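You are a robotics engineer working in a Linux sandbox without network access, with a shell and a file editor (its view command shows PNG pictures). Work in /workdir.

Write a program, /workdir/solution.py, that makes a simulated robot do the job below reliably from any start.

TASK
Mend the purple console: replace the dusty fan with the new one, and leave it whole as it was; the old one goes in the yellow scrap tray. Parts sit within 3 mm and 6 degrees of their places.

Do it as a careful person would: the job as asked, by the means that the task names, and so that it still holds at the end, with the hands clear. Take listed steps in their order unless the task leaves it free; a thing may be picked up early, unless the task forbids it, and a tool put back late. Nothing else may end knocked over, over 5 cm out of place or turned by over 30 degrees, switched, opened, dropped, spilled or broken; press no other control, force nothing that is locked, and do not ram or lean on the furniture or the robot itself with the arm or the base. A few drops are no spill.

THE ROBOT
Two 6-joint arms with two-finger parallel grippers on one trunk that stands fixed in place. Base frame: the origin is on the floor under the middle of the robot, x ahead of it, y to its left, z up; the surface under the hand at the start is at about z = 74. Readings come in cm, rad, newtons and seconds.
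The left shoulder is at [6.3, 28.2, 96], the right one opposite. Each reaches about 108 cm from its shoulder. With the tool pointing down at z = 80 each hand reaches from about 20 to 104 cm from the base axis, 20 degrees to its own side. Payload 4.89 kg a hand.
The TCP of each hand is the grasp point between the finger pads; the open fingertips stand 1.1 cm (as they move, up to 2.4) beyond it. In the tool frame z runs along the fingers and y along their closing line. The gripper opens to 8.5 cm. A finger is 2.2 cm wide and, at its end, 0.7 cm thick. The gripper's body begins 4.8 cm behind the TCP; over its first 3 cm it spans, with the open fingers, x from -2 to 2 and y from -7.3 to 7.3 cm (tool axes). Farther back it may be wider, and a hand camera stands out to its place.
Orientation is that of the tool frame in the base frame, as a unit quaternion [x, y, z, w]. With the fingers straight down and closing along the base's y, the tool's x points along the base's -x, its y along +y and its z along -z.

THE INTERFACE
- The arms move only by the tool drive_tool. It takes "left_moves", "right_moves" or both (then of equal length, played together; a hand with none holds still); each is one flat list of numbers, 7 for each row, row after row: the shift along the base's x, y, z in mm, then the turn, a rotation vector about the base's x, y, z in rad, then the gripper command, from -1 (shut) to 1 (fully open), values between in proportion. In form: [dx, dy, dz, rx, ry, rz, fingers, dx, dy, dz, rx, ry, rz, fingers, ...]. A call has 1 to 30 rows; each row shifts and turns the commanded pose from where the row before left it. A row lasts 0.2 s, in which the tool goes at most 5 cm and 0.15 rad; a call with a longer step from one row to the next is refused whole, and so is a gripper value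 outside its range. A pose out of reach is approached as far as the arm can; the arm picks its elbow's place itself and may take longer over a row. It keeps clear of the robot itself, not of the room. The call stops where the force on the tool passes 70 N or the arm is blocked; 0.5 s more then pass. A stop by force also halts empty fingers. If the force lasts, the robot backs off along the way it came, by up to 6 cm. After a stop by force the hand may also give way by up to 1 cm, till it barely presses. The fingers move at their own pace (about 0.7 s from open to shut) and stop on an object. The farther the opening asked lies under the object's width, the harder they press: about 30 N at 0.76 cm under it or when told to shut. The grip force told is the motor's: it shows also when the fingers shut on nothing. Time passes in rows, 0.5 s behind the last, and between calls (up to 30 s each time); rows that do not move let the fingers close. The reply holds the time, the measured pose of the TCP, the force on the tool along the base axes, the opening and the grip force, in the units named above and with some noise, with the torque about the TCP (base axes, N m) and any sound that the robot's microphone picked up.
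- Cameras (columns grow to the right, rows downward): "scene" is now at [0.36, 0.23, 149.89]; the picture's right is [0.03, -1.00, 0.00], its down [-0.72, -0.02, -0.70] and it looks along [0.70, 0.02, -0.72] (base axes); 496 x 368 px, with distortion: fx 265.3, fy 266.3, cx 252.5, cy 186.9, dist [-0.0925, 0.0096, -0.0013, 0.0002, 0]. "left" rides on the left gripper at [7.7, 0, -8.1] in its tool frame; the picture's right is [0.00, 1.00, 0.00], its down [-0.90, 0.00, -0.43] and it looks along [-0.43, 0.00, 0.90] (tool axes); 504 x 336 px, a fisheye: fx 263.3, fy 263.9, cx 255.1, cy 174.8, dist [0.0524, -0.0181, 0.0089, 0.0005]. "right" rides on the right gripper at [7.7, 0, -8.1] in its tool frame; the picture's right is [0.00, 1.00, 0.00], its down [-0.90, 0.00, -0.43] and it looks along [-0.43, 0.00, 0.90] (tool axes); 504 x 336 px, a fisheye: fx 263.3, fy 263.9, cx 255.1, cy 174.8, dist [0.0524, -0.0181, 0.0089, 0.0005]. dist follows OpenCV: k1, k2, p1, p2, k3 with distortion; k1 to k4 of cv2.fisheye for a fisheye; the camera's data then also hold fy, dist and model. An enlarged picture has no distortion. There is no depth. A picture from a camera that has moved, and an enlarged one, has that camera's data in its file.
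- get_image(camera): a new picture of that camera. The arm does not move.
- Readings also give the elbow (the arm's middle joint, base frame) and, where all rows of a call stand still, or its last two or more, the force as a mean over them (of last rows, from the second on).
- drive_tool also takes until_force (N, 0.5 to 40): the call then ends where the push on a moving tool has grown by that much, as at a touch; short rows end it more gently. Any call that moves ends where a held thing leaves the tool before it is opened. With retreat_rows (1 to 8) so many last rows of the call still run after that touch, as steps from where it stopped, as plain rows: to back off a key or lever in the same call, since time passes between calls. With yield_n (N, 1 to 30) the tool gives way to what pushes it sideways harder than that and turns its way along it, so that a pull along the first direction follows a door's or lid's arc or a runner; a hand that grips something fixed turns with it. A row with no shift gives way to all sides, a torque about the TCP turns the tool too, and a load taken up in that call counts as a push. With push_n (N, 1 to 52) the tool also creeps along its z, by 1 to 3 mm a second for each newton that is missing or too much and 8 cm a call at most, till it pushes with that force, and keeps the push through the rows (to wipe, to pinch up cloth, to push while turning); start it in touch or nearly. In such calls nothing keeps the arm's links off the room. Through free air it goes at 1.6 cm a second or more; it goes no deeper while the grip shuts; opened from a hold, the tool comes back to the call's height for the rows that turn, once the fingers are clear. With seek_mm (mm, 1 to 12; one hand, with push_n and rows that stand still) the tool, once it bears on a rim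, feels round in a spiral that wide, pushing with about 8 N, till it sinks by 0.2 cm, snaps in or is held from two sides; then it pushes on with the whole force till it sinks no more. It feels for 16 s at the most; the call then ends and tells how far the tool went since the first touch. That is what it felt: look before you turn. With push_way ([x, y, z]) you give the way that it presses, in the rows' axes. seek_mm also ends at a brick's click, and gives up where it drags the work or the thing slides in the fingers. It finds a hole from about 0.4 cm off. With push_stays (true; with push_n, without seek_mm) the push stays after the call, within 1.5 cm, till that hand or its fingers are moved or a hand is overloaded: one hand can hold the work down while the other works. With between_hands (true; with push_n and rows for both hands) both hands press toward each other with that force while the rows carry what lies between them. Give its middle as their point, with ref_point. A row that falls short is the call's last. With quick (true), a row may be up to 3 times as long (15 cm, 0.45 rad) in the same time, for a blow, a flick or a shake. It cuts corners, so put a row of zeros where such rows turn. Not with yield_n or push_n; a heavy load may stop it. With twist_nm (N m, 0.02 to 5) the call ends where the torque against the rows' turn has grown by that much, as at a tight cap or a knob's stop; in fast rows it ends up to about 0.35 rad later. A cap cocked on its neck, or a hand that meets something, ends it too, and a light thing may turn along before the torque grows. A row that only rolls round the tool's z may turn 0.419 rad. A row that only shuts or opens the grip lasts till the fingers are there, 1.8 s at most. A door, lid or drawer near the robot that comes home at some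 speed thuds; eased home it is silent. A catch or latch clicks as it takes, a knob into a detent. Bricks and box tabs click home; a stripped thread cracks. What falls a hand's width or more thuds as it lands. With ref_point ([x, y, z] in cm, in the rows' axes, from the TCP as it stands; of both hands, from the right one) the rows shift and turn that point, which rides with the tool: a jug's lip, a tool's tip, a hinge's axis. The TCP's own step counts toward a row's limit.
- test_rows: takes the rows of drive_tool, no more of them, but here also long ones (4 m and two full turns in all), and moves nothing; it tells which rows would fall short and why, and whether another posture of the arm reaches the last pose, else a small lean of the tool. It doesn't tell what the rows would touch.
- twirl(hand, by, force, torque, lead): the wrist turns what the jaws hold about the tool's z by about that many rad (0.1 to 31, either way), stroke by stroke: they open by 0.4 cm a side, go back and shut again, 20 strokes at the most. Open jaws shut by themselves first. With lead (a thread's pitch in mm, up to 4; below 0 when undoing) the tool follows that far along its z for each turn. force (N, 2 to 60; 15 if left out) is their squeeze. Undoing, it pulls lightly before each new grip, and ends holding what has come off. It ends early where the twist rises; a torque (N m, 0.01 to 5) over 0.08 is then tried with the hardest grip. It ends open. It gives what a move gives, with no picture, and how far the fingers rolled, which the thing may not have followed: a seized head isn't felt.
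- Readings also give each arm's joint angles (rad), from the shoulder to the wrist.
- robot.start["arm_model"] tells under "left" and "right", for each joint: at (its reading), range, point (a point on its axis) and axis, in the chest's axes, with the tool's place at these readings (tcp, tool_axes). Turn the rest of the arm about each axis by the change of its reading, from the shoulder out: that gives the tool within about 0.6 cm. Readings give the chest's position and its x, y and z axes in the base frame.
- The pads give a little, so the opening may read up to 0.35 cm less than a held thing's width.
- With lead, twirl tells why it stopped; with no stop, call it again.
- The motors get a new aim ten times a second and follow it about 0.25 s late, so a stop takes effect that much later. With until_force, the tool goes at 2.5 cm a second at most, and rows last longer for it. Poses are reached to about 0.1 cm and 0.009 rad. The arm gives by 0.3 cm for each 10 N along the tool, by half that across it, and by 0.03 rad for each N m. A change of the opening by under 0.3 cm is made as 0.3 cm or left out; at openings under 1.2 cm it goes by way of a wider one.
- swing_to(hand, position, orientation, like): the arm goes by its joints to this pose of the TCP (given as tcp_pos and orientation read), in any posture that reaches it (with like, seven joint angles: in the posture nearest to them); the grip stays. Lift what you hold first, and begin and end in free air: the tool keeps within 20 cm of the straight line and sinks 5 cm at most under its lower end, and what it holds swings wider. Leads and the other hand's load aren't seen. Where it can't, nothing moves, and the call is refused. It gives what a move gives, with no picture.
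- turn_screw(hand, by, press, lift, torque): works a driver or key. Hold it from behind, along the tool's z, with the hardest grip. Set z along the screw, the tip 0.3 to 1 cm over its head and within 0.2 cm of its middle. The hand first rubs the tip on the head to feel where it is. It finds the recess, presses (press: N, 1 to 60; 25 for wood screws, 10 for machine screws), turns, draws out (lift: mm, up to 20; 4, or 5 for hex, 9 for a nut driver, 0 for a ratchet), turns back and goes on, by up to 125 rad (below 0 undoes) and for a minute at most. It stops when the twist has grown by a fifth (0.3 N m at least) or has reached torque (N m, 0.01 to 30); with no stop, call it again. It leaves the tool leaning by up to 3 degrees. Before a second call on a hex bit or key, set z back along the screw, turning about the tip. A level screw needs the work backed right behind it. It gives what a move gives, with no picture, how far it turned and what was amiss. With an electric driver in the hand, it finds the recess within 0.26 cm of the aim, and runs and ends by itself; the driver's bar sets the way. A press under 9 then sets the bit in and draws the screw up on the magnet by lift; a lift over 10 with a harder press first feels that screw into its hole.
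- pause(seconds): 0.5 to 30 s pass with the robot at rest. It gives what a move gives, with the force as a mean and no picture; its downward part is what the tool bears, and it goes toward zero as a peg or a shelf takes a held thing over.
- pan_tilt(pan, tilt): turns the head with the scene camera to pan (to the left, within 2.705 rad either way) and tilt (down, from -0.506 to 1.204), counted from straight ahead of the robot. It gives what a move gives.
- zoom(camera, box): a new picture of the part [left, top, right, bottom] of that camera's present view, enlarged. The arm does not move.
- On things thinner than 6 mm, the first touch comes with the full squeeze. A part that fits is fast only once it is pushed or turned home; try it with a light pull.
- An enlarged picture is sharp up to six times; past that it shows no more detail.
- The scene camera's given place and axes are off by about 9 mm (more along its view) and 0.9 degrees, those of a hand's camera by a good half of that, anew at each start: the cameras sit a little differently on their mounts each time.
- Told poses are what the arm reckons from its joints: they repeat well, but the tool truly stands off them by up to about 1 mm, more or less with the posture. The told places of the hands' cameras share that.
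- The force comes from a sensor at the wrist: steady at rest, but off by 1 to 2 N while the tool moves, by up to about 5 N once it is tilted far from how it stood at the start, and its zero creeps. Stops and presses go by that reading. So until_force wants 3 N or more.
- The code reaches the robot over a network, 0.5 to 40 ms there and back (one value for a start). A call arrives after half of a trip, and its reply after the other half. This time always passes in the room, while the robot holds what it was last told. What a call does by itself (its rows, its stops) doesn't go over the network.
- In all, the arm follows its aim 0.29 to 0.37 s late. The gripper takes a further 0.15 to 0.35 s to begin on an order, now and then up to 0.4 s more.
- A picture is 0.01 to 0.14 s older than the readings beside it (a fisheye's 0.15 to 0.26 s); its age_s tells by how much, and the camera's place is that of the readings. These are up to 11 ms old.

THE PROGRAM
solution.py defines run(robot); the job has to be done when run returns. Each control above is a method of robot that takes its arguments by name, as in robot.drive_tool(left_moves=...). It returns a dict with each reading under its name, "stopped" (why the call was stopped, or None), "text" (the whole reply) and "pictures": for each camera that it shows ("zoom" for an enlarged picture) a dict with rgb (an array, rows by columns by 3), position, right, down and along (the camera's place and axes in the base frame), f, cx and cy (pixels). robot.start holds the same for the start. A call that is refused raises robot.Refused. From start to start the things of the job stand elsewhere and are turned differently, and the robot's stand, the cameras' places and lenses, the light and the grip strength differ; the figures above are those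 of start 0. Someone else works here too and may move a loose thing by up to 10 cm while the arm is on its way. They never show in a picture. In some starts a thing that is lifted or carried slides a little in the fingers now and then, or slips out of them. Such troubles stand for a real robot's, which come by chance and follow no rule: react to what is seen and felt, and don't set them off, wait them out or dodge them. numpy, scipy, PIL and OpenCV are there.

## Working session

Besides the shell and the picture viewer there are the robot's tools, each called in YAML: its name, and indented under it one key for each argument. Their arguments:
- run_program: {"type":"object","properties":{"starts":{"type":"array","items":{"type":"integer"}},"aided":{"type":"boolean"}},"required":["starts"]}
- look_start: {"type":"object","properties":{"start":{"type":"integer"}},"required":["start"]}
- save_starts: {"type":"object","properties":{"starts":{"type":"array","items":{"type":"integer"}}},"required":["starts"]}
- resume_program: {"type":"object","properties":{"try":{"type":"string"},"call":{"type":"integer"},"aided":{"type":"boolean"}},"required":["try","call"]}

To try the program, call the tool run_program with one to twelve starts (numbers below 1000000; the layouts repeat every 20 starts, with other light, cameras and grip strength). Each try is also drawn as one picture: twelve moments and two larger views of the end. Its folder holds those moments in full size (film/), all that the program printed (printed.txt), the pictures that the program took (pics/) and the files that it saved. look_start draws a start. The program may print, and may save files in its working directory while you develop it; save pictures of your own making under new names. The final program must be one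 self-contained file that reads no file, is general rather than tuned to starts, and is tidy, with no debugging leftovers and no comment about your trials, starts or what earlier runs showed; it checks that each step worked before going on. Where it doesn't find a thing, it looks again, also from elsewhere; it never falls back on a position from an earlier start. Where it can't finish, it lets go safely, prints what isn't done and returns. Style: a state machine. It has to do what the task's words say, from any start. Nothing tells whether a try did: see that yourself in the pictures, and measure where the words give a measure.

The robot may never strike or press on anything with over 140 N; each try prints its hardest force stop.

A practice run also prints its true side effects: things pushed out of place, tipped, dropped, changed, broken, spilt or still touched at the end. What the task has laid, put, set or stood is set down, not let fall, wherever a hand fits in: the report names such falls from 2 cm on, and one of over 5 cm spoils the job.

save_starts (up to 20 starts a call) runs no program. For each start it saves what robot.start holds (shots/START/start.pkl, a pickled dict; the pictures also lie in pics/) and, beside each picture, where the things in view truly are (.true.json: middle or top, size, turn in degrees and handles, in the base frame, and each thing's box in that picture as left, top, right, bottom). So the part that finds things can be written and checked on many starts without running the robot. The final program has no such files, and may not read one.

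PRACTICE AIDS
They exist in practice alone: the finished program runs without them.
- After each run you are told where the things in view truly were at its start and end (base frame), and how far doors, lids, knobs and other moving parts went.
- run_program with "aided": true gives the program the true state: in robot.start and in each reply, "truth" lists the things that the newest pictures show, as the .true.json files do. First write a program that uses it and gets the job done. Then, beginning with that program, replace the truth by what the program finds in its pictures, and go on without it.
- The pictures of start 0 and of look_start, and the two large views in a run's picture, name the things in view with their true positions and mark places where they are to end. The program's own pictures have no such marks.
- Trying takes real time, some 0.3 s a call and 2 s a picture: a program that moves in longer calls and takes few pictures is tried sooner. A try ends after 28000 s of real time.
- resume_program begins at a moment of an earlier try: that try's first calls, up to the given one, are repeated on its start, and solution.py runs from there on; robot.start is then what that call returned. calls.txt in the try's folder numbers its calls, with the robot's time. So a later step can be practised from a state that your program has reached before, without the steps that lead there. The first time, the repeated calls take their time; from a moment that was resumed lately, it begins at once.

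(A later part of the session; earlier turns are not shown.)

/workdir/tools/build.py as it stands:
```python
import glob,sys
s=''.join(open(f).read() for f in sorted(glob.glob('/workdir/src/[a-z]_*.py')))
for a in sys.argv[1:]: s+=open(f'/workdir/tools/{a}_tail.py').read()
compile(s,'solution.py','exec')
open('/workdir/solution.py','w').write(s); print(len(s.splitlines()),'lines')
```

```bash
cd /workdir && cat src/c_view.py src/d_things.py
```

```text
# -------------------------------------------------------------------------------------------------
# Pictures, and how shapes are found in them
# -------------------------------------------------------------------------------------------------

FAINT = 0.012  # the relative change of colour per pixel from which on it counts as an edge
NEAR, FAR = (3, 3, 2, 2), (10, 7, 5, 3, 2, 2)  # how many pixels away a fit seeks edges, round by round


def camera_pose(picture):
    axes = np.array([picture["right"], picture["down"], picture["along"]], float).T
    return rigid(picture["position"], Rotation.from_matrix(axes).as_rotvec())


def sample(image, pixels):
    """The image's values at these (column, row) places, of any leading shape."""
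    flat = np.asarray(pixels, np.float32).reshape(-1, 2)
    rows = len(flat) // 1024 + 1
    grid = np.zeros((rows * 1024, 2), np.float32)
    grid[:len(flat)] = flat
    values = cv2.remap(image, grid.reshape(rows, 1024, 2), None, cv2.INTER_LINEAR,
                       borderMode=cv2.BORDER_REPLICATE)
    return values.reshape(rows * 1024, -1)[:len(flat)].reshape(*np.shape(pixels)[:-1], image.shape[2])


def doubled(directions):
    """Unit vectors at twice the angle, so that opposite directions become the same."""
    x, y = directions[..., 0], directions[..., 1]
    return np.stack([x * x - y * y, 2 * x * y], axis=-1)


def edge_field(image):
    """The doubled direction across the edge at each pixel; its length nears 1 on a clear edge."""
    level = cv2.GaussianBlur(image.mean(axis=2), (0, 0), 1.5)[..., None] + 30.0
    gx, gy = (cv2.Sobel(image, cv2.CV_32F, dx, 1 - dx) / (8.0 * level) for dx in (1, 0))
    xx, yy, xy = (cv2.GaussianBlur((a * b).sum(axis=2), (0, 0), 0.7) for a, b in ((gx, gx), (gy, gy), (gx, gy)))
    return np.dstack([xx - yy, 2 * xy]) / (xx + yy + 4 * FAINT ** 2)[..., None]


class View:
    """An enlarged, hence undistorted, picture and the place that it was taken from."""

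    def __init__(self, picture, mount):
        self.smooth = cv2.GaussianBlur(np.asarray(picture["rgb"], np.float32), (0, 0), 0.9)
        self.field = edge_field(self.smooth)
        self.f, self.centre = picture["f"], np.array([picture["cx"], picture["cy"]])
        self.told = camera_pose(picture)
        self.camera = self.told @ mount
        self.blinds = []  # the boxes that hide what lies behind them

    def project(self, points):
        local = (np.asarray(points) - self.camera[:3, 3]) @ self.camera[:3, :3]
        return self.f * local[..., :2] / np.maximum(local[..., 2:], 0.1) + self.centre

    def in_frame(self, pixels):
        return np.all((pixels > 3) & (pixels < np.array(self.smooth.shape[1::-1]) - 4), axis=-1)

    def shows(self, points, more_blinds=()):
        seen = self.in_frame(self.project(points))
        for T, low, high in [*self.blinds, *more_blinds]:
            U = inverse(T)
            eye = carried(U, self.camera[:3, 3])
            rays = carried(U, points) - eye
            rays[np.abs(rays) < 1e-9] = 1e-9
            a, b = (low - eye) / rays, (high - eye) / rays
            enter, leave = np.minimum(a, b).max(-1), np.maximum(a, b).min(-1)
            seen &= ~((enter < leave) & (enter < 0.98) & (leave > 0.0))
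        return seen

    def edges(self, shape, T):
        """The points of the shape's edges, their pixels, and the directions along and across them."""
        points = carried(T, shape.points)
        pixels = self.project(points)
        along = self.project(points + 0.01 * shape.tangents @ T[:3, :3].T) - pixels
        along /= np.linalg.norm(along, axis=1, keepdims=True) + 1e-12
        return points, pixels, along, np.c_[along[:, 1], -along[:, 0]]

    def faces(self, shape, T):
        """At which points of its edges the shape's side is turned to the camera."""
        return np.sum((carried(inverse(T), self.camera[:3, 3]) - shape.points) * shape.normals, axis=1) > 0

    def plan(self, middle, radius, density):
        """The level plane round middle as seen from above: its points, their colours, which are seen."""
        span = np.arange(-int(radius * density), int(radius * density) + 1) / density
        points = np.stack([*np.meshgrid(span, span), np.zeros((len(span),) * 2)], axis=-1) + middle
        pixels = self.project(points)
        shrink = self.f / np.linalg.norm(middle - self.camera[:3, 3]) / density
        image = cv2.GaussianBlur(self.smooth, (0, 0), max(0.3, 0.4 * shrink))
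        return points, sample(image, pixels), self.in_frame(pixels)


class Match:
    """A shape's visible edge points in a view, each paired with the best edge within reach pixels."""

    def __init__(self, view, shape, T, reach):
        points, pixels, along, across = view.edges(shape, T)
        facing = view.faces(shape, T)
        twins = view.project(points + np.outer(shape.to_twin, T[:3, 2]))
        wall = np.abs(np.sum((twins - pixels) * across, axis=1))
        blurred_together = facing & (wall < 4.0) & ((shape.to_twin > 0) | (wall > 0.8))
        keep = view.shows(points, shape.solid_boxes(T)) & (facing | (shape.to_twin <= 0)) & ~blurred_together
        self.points, self.groups, self.across = shape.points[keep], shape.groups[keep], across[keep]

        steps = np.arange(-reach - 1.5, reach + 1.51, 0.5)
        spots = pixels[keep][:, None] + steps[:, None] * self.across[:, None]
        strip = np.mean([sample(view.smooth, spots + k * along[keep][:, None]) for k in range(-2, 3)], axis=0)
        slope = np.linalg.norm(strip[:, 4:] - strip[:, :-4], axis=2) / 2
        level = np.mean(strip[:, 5:-1] + strip[:, 1:-5], axis=2) / 2
        inner, steps = slope[:, 1:-1], steps[3:-3]
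        contrast = inner / (level + 30.0) * ((inner >= slope[:, :-2]) & (inner > slope[:, 2:]))
        merit = contrast / (contrast + 0.05) * np.exp(-0.5 * (steps / (0.7 * reach)) ** 2)
        rows, best = np.arange(len(merit)), merit.argmax(axis=1)
        before, here, after = (slope[rows, best + k] for k in range(3))
        nudge = np.clip(0.25 * (before - after) / np.minimum(before - 2 * here + after, -1e-6), -0.25, 0.25)
        self.found = pixels[keep] + (steps[best] + nudge)[:, None] * self.across
        self.firmness = np.clip((contrast[rows, best] - FAINT) / 0.05, 0.0, 1.0)

    def errors(self, view, T):
        return np.sum((view.project(carried(T, self.points)) - self.found) * self.across, axis=1)


def fit(view, shape, guess, spread, pivot=None, reaches=FAR):
    """The shape's pose near a guess; spread holds the likely shifts and turns in pivot's axes.

    Blur makes bright things look larger, so each group of edges may also move outward as a whole.
    """
    pivot = guess @ pose(z=shape.face) if pivot is None else pivot
    rest, groups = inverse(pivot) @ guess, np.unique(shape.groups)
    swelling = 0.25 + 0.01 * view.f / np.linalg.norm(guess[:3, 3] - view.camera[:3, 3])
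    stiffness = np.concatenate([spread, np.full(len(groups), swelling)]) ** -2.0
    q = np.zeros(len(stiffness))

    def place(q):
        return pivot @ rigid(q[:3], q[3:6]) @ rest

    for reach in reaches:
        match = Match(view, shape, place(q), reach)
        errors = match.errors(view, place(q))
        slopes = np.array([(match.errors(view, place(q[:6] + 1e-4 * e)) - errors) / 1e-4 for e in np.eye(6)]).T
        slopes = np.hstack([slopes, match.groups[:, None] == groups])
        errors, step = errors + slopes[:, 6:] @ q[6:], np.zeros(len(q))
        for _ in range(5):
            misfit = (errors + slopes @ step) / (0.3 * reach)
            weights = match.firmness / (1.0 + misfit ** 2) ** 2 / (0.5 * reach) ** 2
            normal = slopes.T @ (weights[:, None] * slopes) + np.diag(stiffness)
            step = -np.linalg.solve(normal, slopes.T @ (weights * errors) + stiffness * q)
        q += step
    return place(q)


def aligned(view, shape, T):
    """T after the small level shift that lays most of the shape's edges on edges of the picture.

    Where edges run close together, a fit alone may settle on the wrong one.
    """
    points, _, _, across = view.edges(shape, T)
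    keep = view.shows(points, shape.solid_boxes(T)) & (view.faces(shape, T) | (shape.to_twin <= 0))
    shifts = spots(*[np.linspace(-0.6, 0.6, 21)] * 2, 0.0)
    field = sample(view.field, view.project(points[keep] + shifts[:, None]))
    return pose(*shifts[np.sum(field * doubled(across[keep]), axis=(1, 2)).argmax()]) @ T


def agreement(view, shape, T):
    """How well the picture bears out the shape's upper edges, from 0 to 1.

    The worst clear edge counts as much as all together; a wall's foot can stand in for its top.
    """
    points, pixels, _, across = view.edges(shape, T)
    upper = shape.to_twin <= 0
    seen = view.shows(points, shape.solid_boxes(T)) & upper
    groups = [g for g in np.unique(shape.groups) if np.sum(seen & (shape.groups == g)) >= 6]
    clear = [g for g in groups if g < shape.clear_groups]
    if seen.sum() < 0.28 * upper.sum() or len(clear) < shape.least_groups or T[2, 2] < 0.75:
        return 0.0
    feet = view.project(points + np.outer(shape.to_twin * view.faces(shape, T), T[:3, 2]))
    top, foot = (np.sum(sample(view.field, where) * doubled(across), axis=1) for where in (pixels, feet))
    overall = np.mean([top[seen & (shape.groups == g)].mean() for g in groups])
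    worst = min(np.maximum(top, foot)[seen & (shape.groups == g)].mean() for g in clear)
    return (overall + worst) / 2


def candidates(view, shape, guess, radius, heights, density=4):
    """Rough level poses at which the shape's top face may lie within radius of a guess, best first."""
    on_face = shape.points[:, 2] == shape.face
    half = int(np.ceil(shape.radius * density)) + 1
    yaws = np.linspace(0, shape.period, int(np.radians(shape.period) * shape.radius / 0.5), endpoint=False)
    templates = []
    for yaw in yaws:
        T, template = pose(yaw=yaw), np.zeros((2 * half + 1, 2 * half + 1, 2), np.float32)
        columns, rows = np.round(carried(T, shape.points[on_face])[:, :2] * density + half).astype(int).T
        np.add.at(template, (rows, columns), doubled(carried(T, shape.normals[on_face])) / on_face.sum())
        templates.append(template)
    found = []
    for z in heights:
        middle = np.array([guess[0, 3], guess[1, 3], z + shape.face])
        points, image, seen = view.plan(middle, radius + half / density, 2 * density)
        field = cv2.GaussianBlur(edge_field(image) * seen[..., None], (0, 0), 1.2)[::2, ::2].copy()
        for yaw, template in zip(yaws, templates):
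            scores = cv2.matchTemplate(field, template, cv2.TM_CCORR)
            for _ in range(3):
                _, score, _, (column, row) = cv2.minMaxLoc(scores)
                x, y, _ = points[2 * (row + half), 2 * (column + half)]
                found.append((score, x, y, z, yaw))
                cv2.circle(scores, (column, row), 2 * density, -1.0, -1)
    return [pose(*place) for _, *place in sorted(found, reverse=True)[:400]]


def mount_from(sightings, T, z_spread):
    """The hand camera's true place on its mount and the level pose, near T, of the cover that it saw.

    Each sighting is a view and the cover's pose as fitted to that view alone.
    Also gives the misfit that is left, in pixels.
    """
    marks = []
    for view, seen_at in sightings:
        points = COVER.points[view.shows(carried(seen_at, COVER.points)) & (COVER.to_twin <= 0)][::4]
        marks.append((view, points, view.project(carried(seen_at, points))))
    spread = np.array([0.6, 0.6, 1.2, 0.015, 0.015, 0.015, 5.0, 5.0, z_spread, 20.0])

    def errors(q):
        mount, cover, misses = rigid(q[:3], q[3:6]), T @ pose(*q[6:]), []
        for view, points, pixels in marks:
            local = carried(inverse(view.told @ mount) @ cover, points)
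            misses.append((view.f * local[:, :2] / local[:, 2:] + view.centre - pixels).ravel())
        return np.concatenate([q / spread] + misses)

    q = least_squares(errors, np.zeros(10), x_scale=spread).x
    return rigid(q[:3], q[3:6]), T @ pose(*q[6:]), np.sqrt(np.mean(errors(q)[10:] ** 2))


# -------------------------------------------------------------------------------------------------
# The things of the job
# -------------------------------------------------------------------------------------------------


def purple(r, g, b):
    return (r > 1.1 * g) & (b > 1.25 * g + 3)


def teal(r, g, b):
    return (g > 1.3 * r + 5) & (b > 1.2 * r + 5) & (g > 0.75 * b)


def yellow(r, g, b):
    return (r > 1.7 * b + 10) & (g > 1.4 * b + 5)


def green(r, g, b):
    return (g > 1.25 * r + 5) & (g > 1.15 * b + 3)


def blue(r, g, b):
    return (b > 1.1 * r) & (b > 1.05 * g)


def pale(r, g, b):
    return (max(r, g, b) < 1.55 * min(r, g, b)) & (g > 25)


class Thing:
    """Something to be found by its shape, and by a colour that shows at some spots on it."""

    def __init__(self, name, shape, colour, colour_spots):
        self.name, self.shape, self.colour, self.colour_spots = name, shape, colour, colour_spots
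        self.holder = self.relative = None
        self.trusted = False  # whether it is taken to be where the hand camera last saw it

    @property
    def pose(self):
        return self.relative if self.holder is None else self.holder.pose @ self.relative

    def put(self, T, holder=None):
        """Note the thing's pose, and the case or tray with which it moves."""
        self.holder, self.relative = holder, T if holder is None else inverse(holder.pose) @ T

    def boxes(self):
        if self.relative is None:
            return []
        return self.shape.solid_boxes(self.pose) or [self.shape.box(self.pose)]

    def covers(self, T, margin=0.0):
        return self.relative is not None and bool(over(T[:3, 3], self.shape.box(self.pose), margin))

    def has_its_colour(self, view, T):
        points = carried(T, self.colour_spots)
        points = points[view.shows(points, self.shape.solid_boxes(T))]
        return len(points) > 0 and self.colour(*np.median(sample(view.smooth, view.project(points)), axis=0))


class Part(Thing):
    """A thing that is handled.

    seat is its pose in the case, and clipped says that it snaps in there. Each of grips is
    (x, y, yaw) of the tool in the part's frame, best first; the fingertips then end at the height
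    tips over its underside, and width apart. It is laid aside this far to the left of the case.
    """

    def __init__(self, name, shape, colour, colour_spots, seat, width, tips, grips, aside, clipped=False):
        super().__init__(name, shape, colour, colour_spots)
        self.seat, self.width, self.tips, self.grips, self.aside = seat, width, tips, grips, aside
        self.clipped = self.fast = clipped


def make_mat():
    return Thing("mat", MAT, teal, spots((-9.0, 9.0), (-20.0, -10.0, 0.0, 10.0, 20.0), 0.0))


def make_case():
    return Thing("case", CASE, blue, spots((-5.3, -3.4, 3.4, 5.3), (-7.2, -4.1, 0.3, 1.2, 6.0, 7.0), 0.6))


def make_tray():
    return Thing("scrap tray", TRAY, yellow, spots((-4.5, 0, 4.5), (-4.5, 4.5), 1.5))


def make_fan(name, shape, hub_colour):
    # The first grip keeps the fingers off the bracket's posts, which stand beside the fan's middle.
    grips = [(0, -2.0, 90), (0, -1.0, 90), (0, 0, 90), (0, 0, 0), (-1.2, 0, 0), (1.2, 0, 0), (0, 1.0, 90)]
    return Part(name, shape, hub_colour, spots((-0.25, 0.25), (-0.25, 0.25), 1.8),
                seat=pose(0, 3.6, 0.6), width=5.6, tips=0.95, grips=grips, aside=-6.0)


def make_bracket():
    return Part("fan bracket", BRACKET, pale, spots((-2.5, -1, 0, 1, 2.5), (0,), 0.75),
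                seat=pose(0, 3.6, 2.44), width=1.6, tips=0.17,
                grips=[(x, 0, 0) for x in (0, -1.2, 1.2, -2.4, 2.4, -3.4, 3.4)], aside=0.0, clipped=True)


def make_duct():
    return Part("air duct", DUCT, pale, spots((-2.3, 2.3), (-6, -3, 0, 6.5), 0.9),
                seat=pose(0, 0, 3.2), width=5.8, tips=0.16,
                grips=[(0, y, 90) for y in (0, -1.5, 1.5, -3, 3, -5, 5)], aside=13.0)


def make_cover():
    return Part("cover", COVER, purple, spots((-5, -4, 4, 5), (-6, -2, 2, 6), 2.75),
                seat=pose(0, 0, 1.8), width=4.24, tips=3.0,
                grips=[(0, y, 90) for y in (0, -2.5, 2.5)], aside=-19.0, clipped=True)


LYING = (1.0, 1.0, 0.08, 0.003, 0.003, 0.2)  # spreads for fit: level, at a known height
LOOSE = (1.0, 1.0, 0.7, 0.12, 0.12, 0.2)  # anyhow
GRIPPED = (0.6, 0.15, 0.5, 0.008, 0.15, 0.03)  # between the pads, in the tool's axes
CONVINCING, CERTAIN = 0.5, 0.7  # agreements from which on a shape counts as seen, and no better is sought


def best_of(view, shape, poses):
    """Of these poses, the one that the picture bears out best, and its agreement."""
    return max(((T, agreement(view, shape, T)) for T in poses), key=lambda pair: pair[1])


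def recognise(view, thing, guess, radius, heights, spread):
    """The thing's pose: at the guess, or else within radius of it and near one of these heights."""
    shape = thing.shape

    def refined(rough):
        rough = aligned(view, shape, fit(view, shape, shape.turned_like(rough, guess), LYING, reaches=(12, 8, 5, 3)))
        rounds = (NEAR, FAR) if spread is LOOSE else (NEAR,)
        T, _ = best_of(view, shape, [fit(view, shape, rough, spread, reaches=reaches) for reaches in rounds])
        return [T] + [fit(view, shape, T @ move, spread, reaches=NEAR) for move in shape.look_alikes]

    T, rating = best_of(view, shape, refined(guess))
    if rating < CERTAIN or not (thing.trusted or thing.has_its_colour(view, T)):
        starts = []
        for rough in candidates(view, shape, guess, radius, heights):
            fresh = all(shape.offset(rough, other) > 0.9 for other in starts)
            if len(starts) < 8 and fresh and thing.has_its_colour(view, rough):
                starts.append(rough)
        poses = [U for rough in starts for U in refined(rough)] + [T]
        poses = [U for U in poses if thing.has_its_colour(view, U) or (U is T and thing.trusted)]
        T, rating = best_of(view, shape, poses) if poses else (None, 0.0)
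    return T if rating > CONVINCING else None


def recognise_gripped(view, part, tool, held):
    """The part's pose in the tool's frame: as it was held, or as it has slid between the pads."""
    shape, guess = part.shape, tool @ held
    T, rating = best_of(view, shape, [fit(view, shape, guess, GRIPPED, tool, reaches) for reaches in (NEAR, FAR)])
    if rating < CERTAIN:
        poses = [fit(view, shape, tool @ rigid((x, 0, z), (0, turn, 0)) @ held, GRIPPED, tool)
                 for x in (-0.7, 0, 0.7) for z in (0, 0.6) for turn in (-0.15, 0, 0.15)]
        T, rating = best_of(view, shape, [T, fit(view, shape, guess, LOOSE)] + poses)
    return inverse(tool) @ T if rating > CONVINCING else None


def largest_patch(points, mask):
    """The x and y of the points in the largest patch of a plan's mask, or None."""
    count, labels, stats, _ = cv2.connectedComponentsWithStats(mask.astype(np.uint8))
    if count < 2:
        return None
    return points[labels == 1 + stats[1:, cv2.CC_STAT_AREA].argmax()][:, :2].astype(np.float32)


def patch_pose(patch, z):
    """The level pose of the smallest rectangle round a patch, y along its length, and that length."""
    (x, y), (a, b), angle = cv2.minAreaRect(patch)
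    return pose(x, y, z, wrapped(angle + 90 * (a > b), 0, 180)), max(a, b)
```

```bash
cd /workdir && cat src/e_hand.py tools/debug_tail.py tools/drop_tail.py tools/rep.sh
```

```text
# -------------------------------------------------------------------------------------------------
# Hands and cameras
# -------------------------------------------------------------------------------------------------

FULL_OPENING = 8.5
WRIST = 24.2  # from the middle of the wrist to the TCP
REACH = 90.5  # from the arm's first joint to the middle of the wrist, with a little to spare


class Mishap(Exception):
    """A step didn't go as it should; it can be tried again."""


def tip_reach(gap):
    """How far the fingertips stand beyond the TCP."""
    return np.interp(gap, [0.0, 4.0, 6.0, FULL_OPENING], [2.42, 2.26, 1.9, 1.1])


def finger_points(gap, reach):
    """Points throughout the ends of both fingers, in the tool's frame."""
    return np.array([(x, side * (gap / 2 + depth * (0.7 + 0.3 * back)), reach - back)
                     for side in (-1, 1) for x in np.linspace(-1.1, 1.1, 6)
                     for depth in (0.0, 0.5, 1.0) for back in np.arange(0.0, 3.1, 0.5)])


def heading(tool):
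    """The tool's yaw, counted within the range of the wrist."""
    return wrapped(yaw_of(tool @ DOWN), 25.0)


def steps(A, B, length):
    """Tool poses along the straight line after A up to B, at most length and 0.14 rad apart."""
    a, b = heading(A), heading(B)
    upright = pose(yaw=-a) @ A
    lean = turn_of(pose(yaw=-b) @ B @ inverse(upright))
    way = B[:3, 3] - A[:3, 3]
    count = 1 + int(max(np.linalg.norm(way) / length, (np.radians(abs(b - a)) + np.linalg.norm(lean)) / 0.14))
    poses = []
    for t in np.arange(1, count + 1) / count:
        poses.append(pose(yaw=a + t * (b - a)) @ rigid(turn=t * lean) @ upright)
        poses[-1][:3, 3] = A[:3, 3] + t * way
    return poses


class Hand:
    """One arm and its gripper. Rows are steps from the last commanded pose, kept here as aim."""

    def __init__(self, robot, side, listen):
        self.robot, self.side, self.listen = robot, side, listen
        self.read(robot.start)
        self.aim, self.opening = self.pose, FULL_OPENING
        self.load_width = 0.0
        first_joint = robot.start["arm_model"][side]["point"][0]
        self.shoulder = robot.start["chest position"] + np.dot(first_joint, robot.start["chest axes"])

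    def read(self, reply):
        turn = Rotation.from_quat(reply[f"{self.side}_orientation"]).as_rotvec()
        self.pose = rigid(reply[f"{self.side}_tcp_pos"], turn)
        self.force = np.array(reply[f"{self.side}_ft_force"], float)
        self.gap = reply[f"{self.side}_finger_gap"]

    def holds(self):
        return self.load_width > 0 and abs(self.gap - self.load_width) < 0.5

    def within_reach(self, tool, pivot):
        """The tool's pose, leant about a pivot toward the shoulder as far as the arm's length calls for."""
        middle = pivot[:3, 3]
        axis = np.cross(middle - self.shoulder, (0.0, 0.0, 1.0))
        for angle in np.radians(np.arange(31)):
            leant = rigid(middle, angle * axis / np.linalg.norm(axis)) @ rigid(-middle) @ tool
            if np.linalg.norm(carried(leant, (0.0, 0.0, -WRIST)) - self.shoulder) < REACH:
                break
        return leant

    def drive(self, poses, **options):
        """Go through these poses; gives the reason if the arm was stopped on the way."""
        stopped, fingers = None, 2 * self.opening / FULL_OPENING - 1
        while poses and not stopped:
            rows, aim = [], self.aim
            for T in poses[:30]:
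                rows += [*10 * (T[:3, 3] - aim[:3, 3]), *turn_of(T @ inverse(aim)), fingers]
                aim = T
            try:
                reply = self.robot.drive_tool(**{f"{self.side}_moves": [float(v) for v in rows]}, **options)
            except self.robot.Refused as refusal:
                raise Mishap(f"a move was refused: {refusal}") from None
            self.read(reply)
            stopped, poses = reply["stopped"], poses[30:]
            self.aim = self.pose if stopped else aim
            for line in reply["text"].splitlines():
                if line.startswith("heard"):
                    self.listen(line)
        if self.load_width and not self.holds():
            raise Mishap("it is not between the fingers")
        return stopped

    def follow(self, poses):
        stopped = self.drive(poses)
        if stopped:
            raise Mishap(stopped)

    def move(self, goal, length=4.0):
        self.follow(steps(self.aim, goal, length))

    def settle(self, goal, length=4.0, tolerance=0.15):
        """Come to rest at the goal, correcting by the measured pose. Only for use in free air."""
        for _ in range(3):
            self.follow(steps(self.aim, goal, length) + [goal, goal])
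            if close(self.pose, goal, tolerance, 0.5):
                return
            self.aim = self.pose
        if not close(self.pose, goal, 0.5, 2.0):
            raise Mishap("the hand doesn't get there")

    def feel(self, goal, force, length=0.2):
        """Go toward the goal till the push has grown by force; tells whether it did."""
        return bool(self.drive(steps(self.aim, goal, length), until_force=force))

    def push(self, poses, force, **options):
        """Go through these poses while pushing along the tool."""
        self.drive(poses, push_n=force, **options)
        self.aim = self.pose

    def weigh(self):
        """The mean force on the tool at rest."""
        self.follow([self.aim] * 3)
        return self.force

    def open(self, opening):
        self.opening, self.load_width = min(opening, FULL_OPENING), 0.0
        self.drive([self.aim])

    def grip(self, width):
        self.open(0.0)
        self.load_width = width
        if not self.holds():
            raise Mishap("the fingers didn't close on it")

    def boxes(self):
        tip, inner = tip_reach(self.gap), self.gap / 2 - 0.05
        boxes = [((-2.1, -8.0, -20.0), (2.1, 8.0, -4.7))]
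        for half_width, outer, back, front in ((1.25, inner + 1.5, tip - 4, tip + 0.1), (2.0, 8.0, -6.0, tip - 3.4)):
            boxes += [((-half_width, inner, back), (half_width, outer, front)),
                      ((-half_width, -outer, back), (half_width, -inner, front))]
        return [(self.pose, np.array(low), np.array(high)) for low, high in boxes]


class Camera:
    def __init__(self, robot, name):
        self.robot, self.name = robot, name
        self.lens = robot.start["pictures"][name]
        self.height, self.width = np.shape(self.lens["rgb"])[:2]
        self.mount = np.eye(4)  # its true place, seen from where it is told to be

    def pixel(self, x, y):
        """Roughly where the ray (x, y, 1) falls in the camera's own picture."""
        slope = max(np.hypot(x, y), 1e-6)
        scale = self.lens["f"] * (np.arctan(slope) / slope if self.lens["model"] == "fisheye" else 1.0)
        return self.lens["cx"] + scale * x, self.lens["cy"] + scale * y

    def look(self, told=None, points=None):
        """A view of these points from where the camera is told to be, or else of all that it sees."""
        box = np.array([0, 0, self.width, self.height])
        if points is not None:
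            local = carried(inverse(told @ self.mount), points)
            rays = np.clip(local[:, :2] / np.maximum(local[:, 2:], 1.0), -1.2, 1.2)
            a, b, c, d = (self.pixel(x, y) for x in (rays[:, 0].min(), rays[:, 0].max())
                          for y in (rays[:, 1].min(), rays[:, 1].max()))
            low = np.clip([max(a[0], b[0]), max(a[1], c[1])], 0, box[2:] - 60)
            box = np.concatenate([low, np.clip([min(c[0], d[0]), min(b[1], d[1])], low + 60, box[2:])])
        reply = self.robot.zoom(camera=self.name, box=[int(round(v)) for v in box])
        return View(reply["pictures"]["zoom"], self.mount)


# ===== practice-only hooks (not part of the final program) =====
import pickle as _pk, time as _tm, traceback as _tb
_LOG = open('log.txt', 'w'); _REC = []; _S = dict(t=0, n=0, truth={}, pic=-1)
def _log(*a): print(*a, file=_LOG, flush=True)
def _ps(T):
    if T is None: return 'None'
    r = np.degrees(turn_of(pose(yaw=-yaw_of(T)) @ T))
    return f'({T[0,3]:.2f} {T[1,3]:.2f} {T[2,3]:.2f} y{yaw_of(T):.1f} t{r[0]:.1f},{r[1]:.1f})'
_NAMES = {'case': 'console case', 'cover': 'console cover', 'scrap tray': 'yellow scrap tray', 'mat': 'work tray'}
def _tr(name):
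    t = _S['truth'].get(_NAMES.get(name, name))
    return '' if not t else f"TRUE {t['centre'][0]} {t['centre'][1]} {t['foot_top_z'][0]} y{wrapped(t['yaw']+90):.0f} t{t['tilt']}"
class _Robot:
    def __init__(s, r): s.r = r; s.start = r.start; s.Refused = r.Refused
    def __getattr__(s, name):
        f = getattr(s.r, name)
        def call(**k):
            try: r = f(**k)
            except s.Refused as e:
                _log('REFUSED', name, e); raise
            _S['n'] += 1; _S['t'] = r.get('time_s', _S['t'])
            if 'truth' in r and r['pictures']: _S['truth'] = {t['name']: t for t in r['truth']}
            if name == 'zoom': _S['pic'] += 1; _S['last'] = r['pictures']['zoom']
            if name == 'drive_tool':
                side = 'left' if 'left_moves' in k else 'right'
                T = rigid(r[side + '_tcp_pos'], Rotation.from_quat(r[side + '_orientation']).as_rotvec())
                extra = [l for l in r['text'].split('\n') if not l.startswith(('time', 'left', 'right', 'chest', 'head', 'stopped in', 'truth'))]
                st = r['stopped'] or ''
                _log(f"   #{_S['n']} {_S['t']:.1f} {side[0]}{len(k[side+'_moves'])//7}", {a: b for a, b in k.items() if 'moves' not in a} or '', _ps(T @ DOWN), 'F', r[side + '_ft_force'], 'g', r[side + '_finger_gap'], 'TOUCH' if 'as much as' in st else st, extra or '')
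            return r
        return call
def _groups(view, shape, T):
    points, pixels, _, across = view.edges(shape, T); seen = view.shows(points, shape.solid_boxes(T)) & (shape.to_twin <= 0)
    m = np.sum(sample(view.field, pixels) * doubled(across), axis=1)
    return '/'.join(f'{m[seen&(shape.groups==g)].mean():.2f}' for g in np.unique(shape.groups) if (seen & (shape.groups == g)).sum() >= 6)
def _keep(kind, view, thing, guess, T, **more):
    _REC.append(dict(kind=kind, pic=_S['pic'], call=_S['n'], cam={k: v for k, v in _S['last'].items() if k != 'rgb'}, camera=view.camera, blinds=view.blinds, name=thing.name, guess=guess, T=T, truth=_S['truth'], **more))
_recognise, _gripped, _mount = recognise, recognise_gripped, mount_from
def recognise(view, thing, guess, radius, heights, spread):
    t = _tm.process_time(); T = _recognise(view, thing, guess, radius, heights, spread)
    _keep('free', view, thing, guess, T, radius=radius, heights=heights, spread=spread)
    _log(f"  see p{_S['pic']} {thing.name}", _ps(T), '' if T is None else f'a={agreement(view, thing.shape, T):.2f} {_groups(view, thing.shape, T)}', f'{_tm.process_time()-t:.1f}s', _tr(thing.name))
    return T
def recognise_gripped(view, part, tool, held):
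    H = _gripped(view, part, tool, held); T = None if H is None else tool @ H
    _keep('held', view, part, tool @ held, T, tool=tool)
    _log(f"  held p{_S['pic']} {part.name}", _ps(T), '' if T is None else f'slid {_ps(inverse(held) @ H)} a={agreement(view, part.shape, T):.2f} {_groups(view, part.shape, T)}', _tr(part.name))
    return H
def mount_from(*a):
    M, T, e = _mount(*a); _log('  mount', np.round(M[:3, 3], 2), np.round(turn_of(M), 4), _ps(T), f'misfit {e:.2f}')
    return M, T, e
def _wrap(name):
    f = getattr(Repair, name)
    def g(self):
        _log(f"{name.upper()} {self.part.name} step {self.step} #{_S['n']} t={_S['t']}")
        if _S['t'] > 1300: raise RuntimeError('practice time limit')
        try: return f(self)
        except Mishap as e:
            _log('!! MISHAP', e); raise
    setattr(Repair, name, g)
for _s in State:
    if _s is not State.END: _wrap(_s.name.lower())
def run(robot):
    try: Repair(_Robot(robot)).run()
    except Exception:
        _log(_tb.format_exc()); print(_tb.format_exc()[-900:])
    _pk.dump(_REC, open('rec.pkl', 'wb')); print('t', _S['t'], 'calls', _S['n'], 'pics', _S['pic'] + 1)

# ===== practice-only: let parts fall on the way, to exercise the recovery =====
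import random as _rnd, os as _os
_R = _rnd.Random(_os.urandom(8)); _D = dict(job=None, count=Counter())
_carry, _follow = Repair.carry, Hand.follow
def _carry2(self, goal):
    _D['job'] = self
    try: return _carry(self, goal)
    finally: _D['job'] = None
Repair.carry = _carry2
def _follow2(self, poses):
    job = _D['job']
    if job is None or len(poses) < 5 or _D['count'][job.step] >= DROPS.get(job.part.name, 0): return _follow(self, poses)
    part = job.part; edge = MAT.corners(job.mat.pose)[:, 0].min(); w = []
    for T in poses[:28]:
        U = part.shape.underside(T @ job.held)
        risky = any(over(U, t.shape.box(t.pose), 1.5).any() for t in (job.case, job.tray))
        w.append(1.0 * risky + 0.6 * (U[:, 0].min() - 1.5 < edge < U[:, 0].max() + 1.5) + 1e-6)
    if max(w) < 0.1: return _follow(self, poses)
    k = _R.choices(range(len(w)), w)[0]; _D['count'][job.step] += 1
    rows, aim = [], self.aim
    for i, T in enumerate(poses[:k + 3]):
        rows += [*10 * (T[:3, 3] - aim[:3, 3]), *turn_of(T @ inverse(aim)), -1 if i < k else 2 * (part.width + 1.0) / FULL_OPENING - 1]; aim = T
    _log('DROP', part.name, 'at', _ps(poses[k] @ job.held), 'case', _ps(job.case.pose))
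    self.read(self.robot.drive_tool(right_moves=[float(v) for v in rows[:210]])); self.aim = self.pose
    self.read(self.robot.drive_tool(right_moves=[0, 0, 0, 0, 0, 0, -1.0]))
    raise Mishap('induced drop')
Hand.follow = _follow2
DROPS = {'cover': 1, 'air duct': 1, 'fan bracket': 2, 'dusty fan': 2, 'new fan': 2}
#!/bin/bash
# short report for each run dir matching the prefix
for d in /workdir/runs/$1*; do echo "== $(basename $d) $(tail -2 $d/printed.txt | tr '\n' ' ' | cut -c1-150)"; grep -B1 -E "MISHAP|Traceback|REFUSED" $d/log.txt | grep -v '^--' | cut -c1-190 | head -${2:-14}; done
```

```bash
cd /workdir && rm tools/drop_tail.py && python3 tools/build.py debug && grep -c "DROP" solution.py; sed -n 366,392p src/z_job.py; ls runs | tail -5
```

```text
1543 lines
0
        points, image, seen = view.plan(np.array([70.0, 0.0, self.mat_top]), 60.0, 2)
        mask = teal(*image.transpose(2, 0, 1)) & seen
        patch = largest_patch(points, cv2.dilate(mask.astype(np.uint8), None))
        if patch is None or not 30 < patch_pose(patch, 0.0)[1] < 70:
            return False
        self.mat.put(patch_pose(patch, self.mat_top)[0])
        view = self.head.look(view.told, MAT.corners(self.mat.pose, 10.0))
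        for thing, z in ((self.cover, self.cover.seat[2, 3]), (self.tray, 0.0), (self.new_fan, 0.0)):
            middle = np.array([*self.mat.pose[:2, 3], self.mat_top + z + 0.7 * thing.shape.face])
            points, image, seen = view.plan(middle, MAT.radius, 6)
            mask = thing.colour(*image.transpose(2, 0, 1)) & seen & over(points, MAT.box(self.mat.pose))
            patch, thing.relative = largest_patch(points, mask), None
            if patch is not None:
                T = patch_pose(patch, self.mat_top + z)[0]
                thing.put(T if thing is self.cover else pose(*T[:3, 3], yaw_of(self.mat.pose)))
        return self.cover.relative is not None

    def look(self, *things, margin=1.5):
        """A view of these things by the right hand's camera; small ones get a wider margin."""
        corners = [t.shape.corners(t.pose, max(margin, 7.0 - t.shape.radius)) for t in things if t]
        return self.eye.look(self.right.pose @ self.eye_in_tool, np.vstack(corners))

    def blinds(self, thing):
        others = [t for t in self.things if t is not thing and (t.trusted or t.holder is thing)]
        return self.right.boxes() + [box for other in others for box in other.boxes()]

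    def sight(self, thing, view, guess=None, radius=5.0):
021_start19
021_start3
021_start5
021_start8
021_start9
```

run_program:
  starts: [14,34,22,27]
  aided: true

```text
start 14: the program ran to its end; ended at 318 s after 246 calls; force stops 0; side effects: none; picture: runs/022_start14/film.png
truly, at the start (base frame, cm): new fan middle [63.6, -18.7, 75.6], turned -101.0 degrees; console cover middle [69.5, -2.0, 78.5], turned -90.0 degrees; scrap top [69.5, 16.2, 75.1], turned -90.0 degrees; yellow scrap tray middle [69.5, 16.2, 76.0], turned -90.0 degrees; console case middle [69.5, -2.0, 76.6], turned -90.0 degrees; work tray middle [69.5, -2.0, 74.3], turned -90.0 degrees
truly, at the end (base frame, cm): new fan middle [69.6, 1.5, 76.2], turned -90.0 degrees; console cover middle [69.5, -2.1, 78.5], turned -90.0 degrees; dusty fan middle [69.5, 16.5, 76.0], turned -90.0 degrees; scrap top [69.5, 16.2, 75.1], turned -90.0 degrees; console case middle [69.5, -2.1, 76.6], turned -90.0 degrees; work tray middle [69.5, -2.0, 74.3], turned -90.0 degrees; yellow scrap tray middle [69.5, 16.2, 76.0], turned -90.0 degrees; console leaflet middle [96.1, 0.9, 87.3], turned -87.0 degrees
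The new fan is in, the console is closed, and the dusty fan lies in the scrap tray.
t 317.8 calls 246 pics 57

start 34: the program ran to its end; ended at 360 s after 276 calls; force stops 0; side effects: none; picture: runs/022_start34/film.png
truly, at the start (base frame, cm): new fan middle [63.6, -18.7, 75.6], turned -101.0 degrees; console cover middle [69.5, -2.0, 78.5], turned -90.0 degrees; scrap top [69.5, 16.2, 75.1], turned -90.0 degrees; yellow scrap tray middle [69.5, 16.2, 76.0], turned -90.0 degrees; console case middle [69.5, -2.0, 76.6], turned -90.0 degrees; work tray middle [69.5, -2.0, 74.3], turned -90.0 degrees; console leaflet middle [96.1, 0.9, 87.3], turned -87.0 degrees
truly, at the end (base frame, cm): new fan middle [69.7, 1.5, 76.2], turned -90.0 degrees; console cover middle [69.6, -2.1, 78.5], turned -91.0 degrees; dusty fan middle [69.4, 16.3, 76.0], turned -90.0 degrees; scrap top [69.5, 16.2, 75.1], turned -90.0 degrees; console case middle [69.6, -2.1, 76.6], turned -91.0 degrees; work tray middle [69.5, -2.0, 74.3], turned -90.0 degrees; yellow scrap tray middle [69.5, 16.2, 76.0], turned -90.0 degrees; console leaflet middle [96.1, 0.9, 87.3], turned -87.0 degrees
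fit, fan bracket: it has slid too far in the fingers
The new fan is in, the console is closed, and the dusty fan lies in the scrap tray.
t 360.3 calls 276 pics 66

start 22: the program ran to its end; ended at 338 s after 254 calls; force stops 0; side effects: none; picture: runs/022_start22/film.png
truly, at the start (base frame, cm): new fan middle [72.0, -16.0, 75.6], turned 93.0 degrees; console cover middle [74.5, 3.0, 78.5], turned -90.0 degrees; scrap top [74.5, 21.2, 75.1], turned -90.0 degrees; console case middle [74.5, 3.0, 76.6], turned -90.0 degrees; work tray middle [74.5, 3.0, 74.3], turned -90.0 degrees; yellow scrap tray middle [74.5, 21.2, 76.0], turned -90.0 degrees; console leaflet middle [100.6, 1.5, 87.3], turned -92.0 degrees
truly, at the end (base frame, cm): new fan middle [74.6, 6.6, 76.2], turned -90.0 degrees; console cover middle [74.6, 3.0, 78.5], turned -90.0 degrees; dusty fan middle [74.5, 21.2, 76.0], turned -91.0 degrees; scrap top [74.5, 21.2, 75.1], turned -90.0 degrees; console case middle [74.6, 3.0, 76.6], turned -90.0 degrees; work tray middle [74.5, 3.0, 74.3], turned -90.0 degrees; yellow scrap tray middle [74.5, 21.2, 76.0], turned -90.0 degrees; console leaflet middle [100.6, 1.5, 87.3], turned -92.0 degrees
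The new fan is in, the console is closed, and the dusty fan lies in the scrap tray.
t 338.2 calls 254 pics 57

start 27: the program ran to its end; ended at 327 s after 246 calls; force stops 0; side effects: none; picture: runs/022_start27/film.png
truly, at the start (base frame, cm): new fan middle [73.5, -19.0, 75.6], turned 160.0 degrees; console cover middle [79.5, -2.0, 78.5], turned -90.0 degrees; scrap top [79.5, 16.2, 75.1], turned -90.0 degrees; yellow scrap tray middle [79.5, 16.2, 76.0], turned -90.0 degrees; console case middle [79.5, -2.0, 76.6], turned -90.0 degrees; work tray middle [79.5, -2.0, 74.3], turned -90.0 degrees
truly, at the end (base frame, cm): new fan middle [79.5, 1.6, 76.2], turned -90.0 degrees; console cover middle [79.5, -2.0, 78.5], turned -90.0 degrees; dusty fan middle [79.4, 16.2, 76.0], turned -90.0 degrees; scrap top [79.5, 16.2, 75.1], turned -90.0 degrees; console case middle [79.5, -2.0, 76.6], turned -90.0 degrees; work tray middle [79.5, -2.0, 74.3], turned -90.0 degrees; console leaflet middle [103.7, 0.2, 87.3], turned -92.0 degrees; yellow scrap tray middle [79.5, 16.2, 76.0], turned -90.0 degrees
The new fan is in, the console is closed, and the dusty fan lies in the scrap tray.
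t 327.5 calls 246 pics 57
```

```bash
cd /workdir && tools/rep.sh 022 && for s in 14 34 22 27; do grep -E "see p[0-9]+ mat" runs/022_start$s/log.txt | cut -c1-170; done; grep -n -B30 -A12 "MISHAP" runs/022_start34/log.txt | cut -c1-200
```

```text
== 022_start14 The new fan is in, the console is closed, and the dusty fan lies in the scrap tray. t 317.8 calls 246 pics 57 
== 022_start22 The new fan is in, the console is closed, and the dusty fan lies in the scrap tray. t 338.2 calls 254 pics 57 
== 022_start27 The new fan is in, the console is closed, and the dusty fan lies in the scrap tray. t 327.5 calls 246 pics 57 
== 022_start34 The new fan is in, the console is closed, and the dusty fan lies in the scrap tray. t 360.3 calls 276 pics 66 
  see p39 case (69.54 -1.91 74.72 y-0.0 t-0.0,0.0) a=0.90 0.95/0.82/0.91/0.95/0.80 0.1s TRUE 69.6 -2.0 74.7 y0 t0
!! MISHAP it has slid too far in the fingers
  see p7 mat (69.41 -2.15 74.71 y0.0 t0.0,-0.0) a=0.93 0.93/0.95 0.1s TRUE 69.5 -2.0 74.0 y0 t0
  see p7 mat (69.43 -1.95 74.76 y0.1 t0.1,0.1) a=0.93 0.94/0.93 0.1s TRUE 69.5 -2.0 74.0 y0 t0
  see p7 mat (74.35 2.92 74.59 y0.1 t-0.1,0.0) a=0.92 0.92/0.94 0.1s TRUE 74.5 3.0 74.0 y0 t0
  see p7 mat (79.42 -2.18 74.59 y-0.1 t-0.2,0.0) a=0.93 0.93/0.94 0.1s TRUE 79.5 -2.0 74.0 y0 t0
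194-   #146 194.3 r1  (69.62 -0.33 78.33 y90.2 t0.3,0.2) F [-0.8, -0.7, -0.7] g 6.69  
195-   #147 196.0 r5  (69.58 -0.35 81.34 y90.2 t0.3,0.2) F [-0.8, -0.5, -0.5] g 6.69  
196-INSPECT new fan step 4 #147 t=196.0
197-  see p35 case (69.54 -1.91 74.72 y-0.1 t-0.0,0.0) a=0.88 0.86/0.97/0.86/0.94/0.88/0.92 0.1s TRUE 69.6 -2.0 74.7 y0 t0
198-  see p35 new fan (69.55 1.56 75.49 y-0.1 t-0.8,-0.1) a=0.83 0.99/0.77/0.94/0.98/0.81 0.1s TRUE 69.6 1.6 75.3 y0 t0
199-PREPARE fan bracket step 5 #148 t=196.0
200-LOCATE fan bracket step 5 #148 t=196.0
201-   #149 197.4 r2  (69.62 -0.31 85.72 y90.2 t0.2,0.2) F [0.0, -0.7, -0.2] g 6.69  
202-   #150 200.9 r14  (50.59 -1.85 85.69 y-0.3 t0.5,0.0) F [0.3, -0.9, -0.4] g 2.89  
203-  see p36 fan bracket (50.48 -1.89 74.12 y-0.2 t-0.2,0.8) a=0.86 0.88/0.83/0.97 0.1s TRUE 50.6 -2.0 74.0 y0 t0
204-   #152 202.6 r4  (50.56 -1.83 79.51 y-0.3 t0.3,0.2) F [-0.1, -0.8, 0.3] g 2.89  
205-   #153 203.8 r3  (50.58 -1.88 79.60 y-0.2 t-0.3,0.2) F [-0.4, -0.2, 0.1] g 2.89  
206-   #154 205.1 r3  (50.45 -1.91 79.60 y-0.3 t0.2,-0.3) F [-0.1, -0.8, 0.1] g 2.89  
207-INSPECT fan bracket step 5 #154 t=205.1
208-  see p37 fan bracket (50.51 -1.89 74.05 y-0.2 t0.3,0.3) a=0.88 0.88/0.85/0.97 0.1s TRUE 50.6 -2.0 74.0 y0 t0
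209-GRIP fan bracket step 5 #155 t=205.1
210-   #156 206.6 r3  (50.57 -1.92 79.50 y-0.3 t0.3,0.2) F [-0.5, -1.4, -0.2] g 2.89  
211-   #157 208.4 r6 {'until_force': 6.0} (50.58 -1.90 76.51 y-0.3 t0.2,0.2) F [-0.4, -0.6, 0.4] g 2.89  
212-   #158 209.9 r1  (50.58 -1.89 76.51 y-0.3 t0.2,0.2) F [-0.3, -0.4, 0.3] g 1.6  
213-LIFT fan bracket step 5 #158 t=209.9
214-   #159 211.4 r4 {'until_force': 5.0} (50.57 -1.89 77.51 y-0.3 t0.3,0.2) F [-0.4, -0.8, -0.9] g 1.6  
215-   #160 212.7 r3  (50.56 -1.89 77.51 y-0.3 t0.2,0.2) F [-0.3, -0.8, -1.1] g 1.6  
216-   #161 213.7 r2  (50.56 -1.89 77.51 y-0.3 t0.2,0.2) F [-0.6, -0.4, -1.2] g 1.6  
217-  held p38 fan bracket (50.51 -1.82 75.06 y-0.2 t0.0,0.1) slid (0.01 0.06 0.04 y0.1 t0.0,0.1) a=0.81 0.89/0.74/0.80 TRUE 50.6 -1.9 75.0 y0 t0
218-FIT fan bracket step 5 #162 t=213.7
219-   #163 214.7 r1  (50.57 -1.89 77.65 y-0.3 t0.3,0.2) F [-0.4, -0.1, -1.1] g 1.6  
220-   #164 217.7 r12  (69.58 1.62 81.36 y-0.3 t0.2,0.3) F [-0.9, -0.2, -0.8] g 1.6  
221-   #165 218.8 r2  (69.56 1.63 81.36 y-0.3 t0.2,0.2) F [-0.9, 0.3, -0.7] g 1.6  
222-  held p39 fan bracket (69.45 1.70 78.98 y-0.3 t0.0,0.8) slid (-0.06 0.01 0.08 y-0.1 t0.0,0.7) a=0.94 0.94/0.94/0.95 TRUE 69.6 1.6 78.9 y0 t0
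223-  see p39 case (69.54 -1.91 74.72 y-0.0 t-0.0,0.0) a=0.90 0.95/0.82/0.91/0.95/0.80 0.1s TRUE 69.6 -2.0 74.7 y0 t0
224:!! MISHAP it has slid too far in the fingers
225-RECOVER fan bracket step 5 #166 t=218.8
226-   #168 221.5 r4 {'until_force': 8.0} (69.59 1.64 82.32 y-0.3 t0.2,0.2) F [-0.5, -0.4, -1.7] g 1.6  
227-   #169 222.6 r2  (69.59 1.64 82.32 y-0.3 t0.2,0.2) F [-0.8, -0.1, -1.6] g 1.6  
228-  held p40 fan bracket (69.49 1.72 79.94 y-0.2 t0.1,0.5) slid (0.01 0.00 -0.00 y0.0 t0.0,-0.3) a=0.94 0.94/0.94/0.97 TRUE 69.6 1.6 79.8 y0 t0
229-PARK fan bracket step 5 #170 t=222.6
230-   #171 223.5 r1  (69.59 1.64 82.32 y-0.3 t0.2,0.2) F [-0.7, 0.0, -1.5] g 1.6  
231-   #172 226.6 r12  (50.56 -1.97 77.58 y0.2 t0.3,0.1) F [-0.2, -0.1, -0.5] g 1.6  
232-   #173 227.7 r2  (50.55 -1.97 77.56 y0.2 t0.3,0.1) F [-0.2, 0.1, -0.3] g 1.6  
233-  held p41 fan bracket (50.53 -1.90 75.12 y0.3 t0.2,0.1) slid (0.08 -0.01 -0.06 y-0.1 t0.0,-0.3) a=0.80 0.89/0.73/0.80 TRUE 50.6 -2.0 75.0 y0 t0
234-   #175 228.6 r1 {'until_force': 5.0} (50.47 -1.97 77.15 y0.2 t0.3,0.1) F [0.1, -0.4, 0.3] g 1.6  
235-   #176 230.3 r14 {'until_force': 4.0} (50.52 -1.98 76.50 y0.2 t0.3,0.2) F [-0.2, 0.0, 0.4] g 1.6 TOUCH 
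236-   #177 231.4 r1  (50.52 -1.98 76.49 y0.2 t0.3,0.2) F [-0.1, -0.3, 0.3] g 2.7  
```

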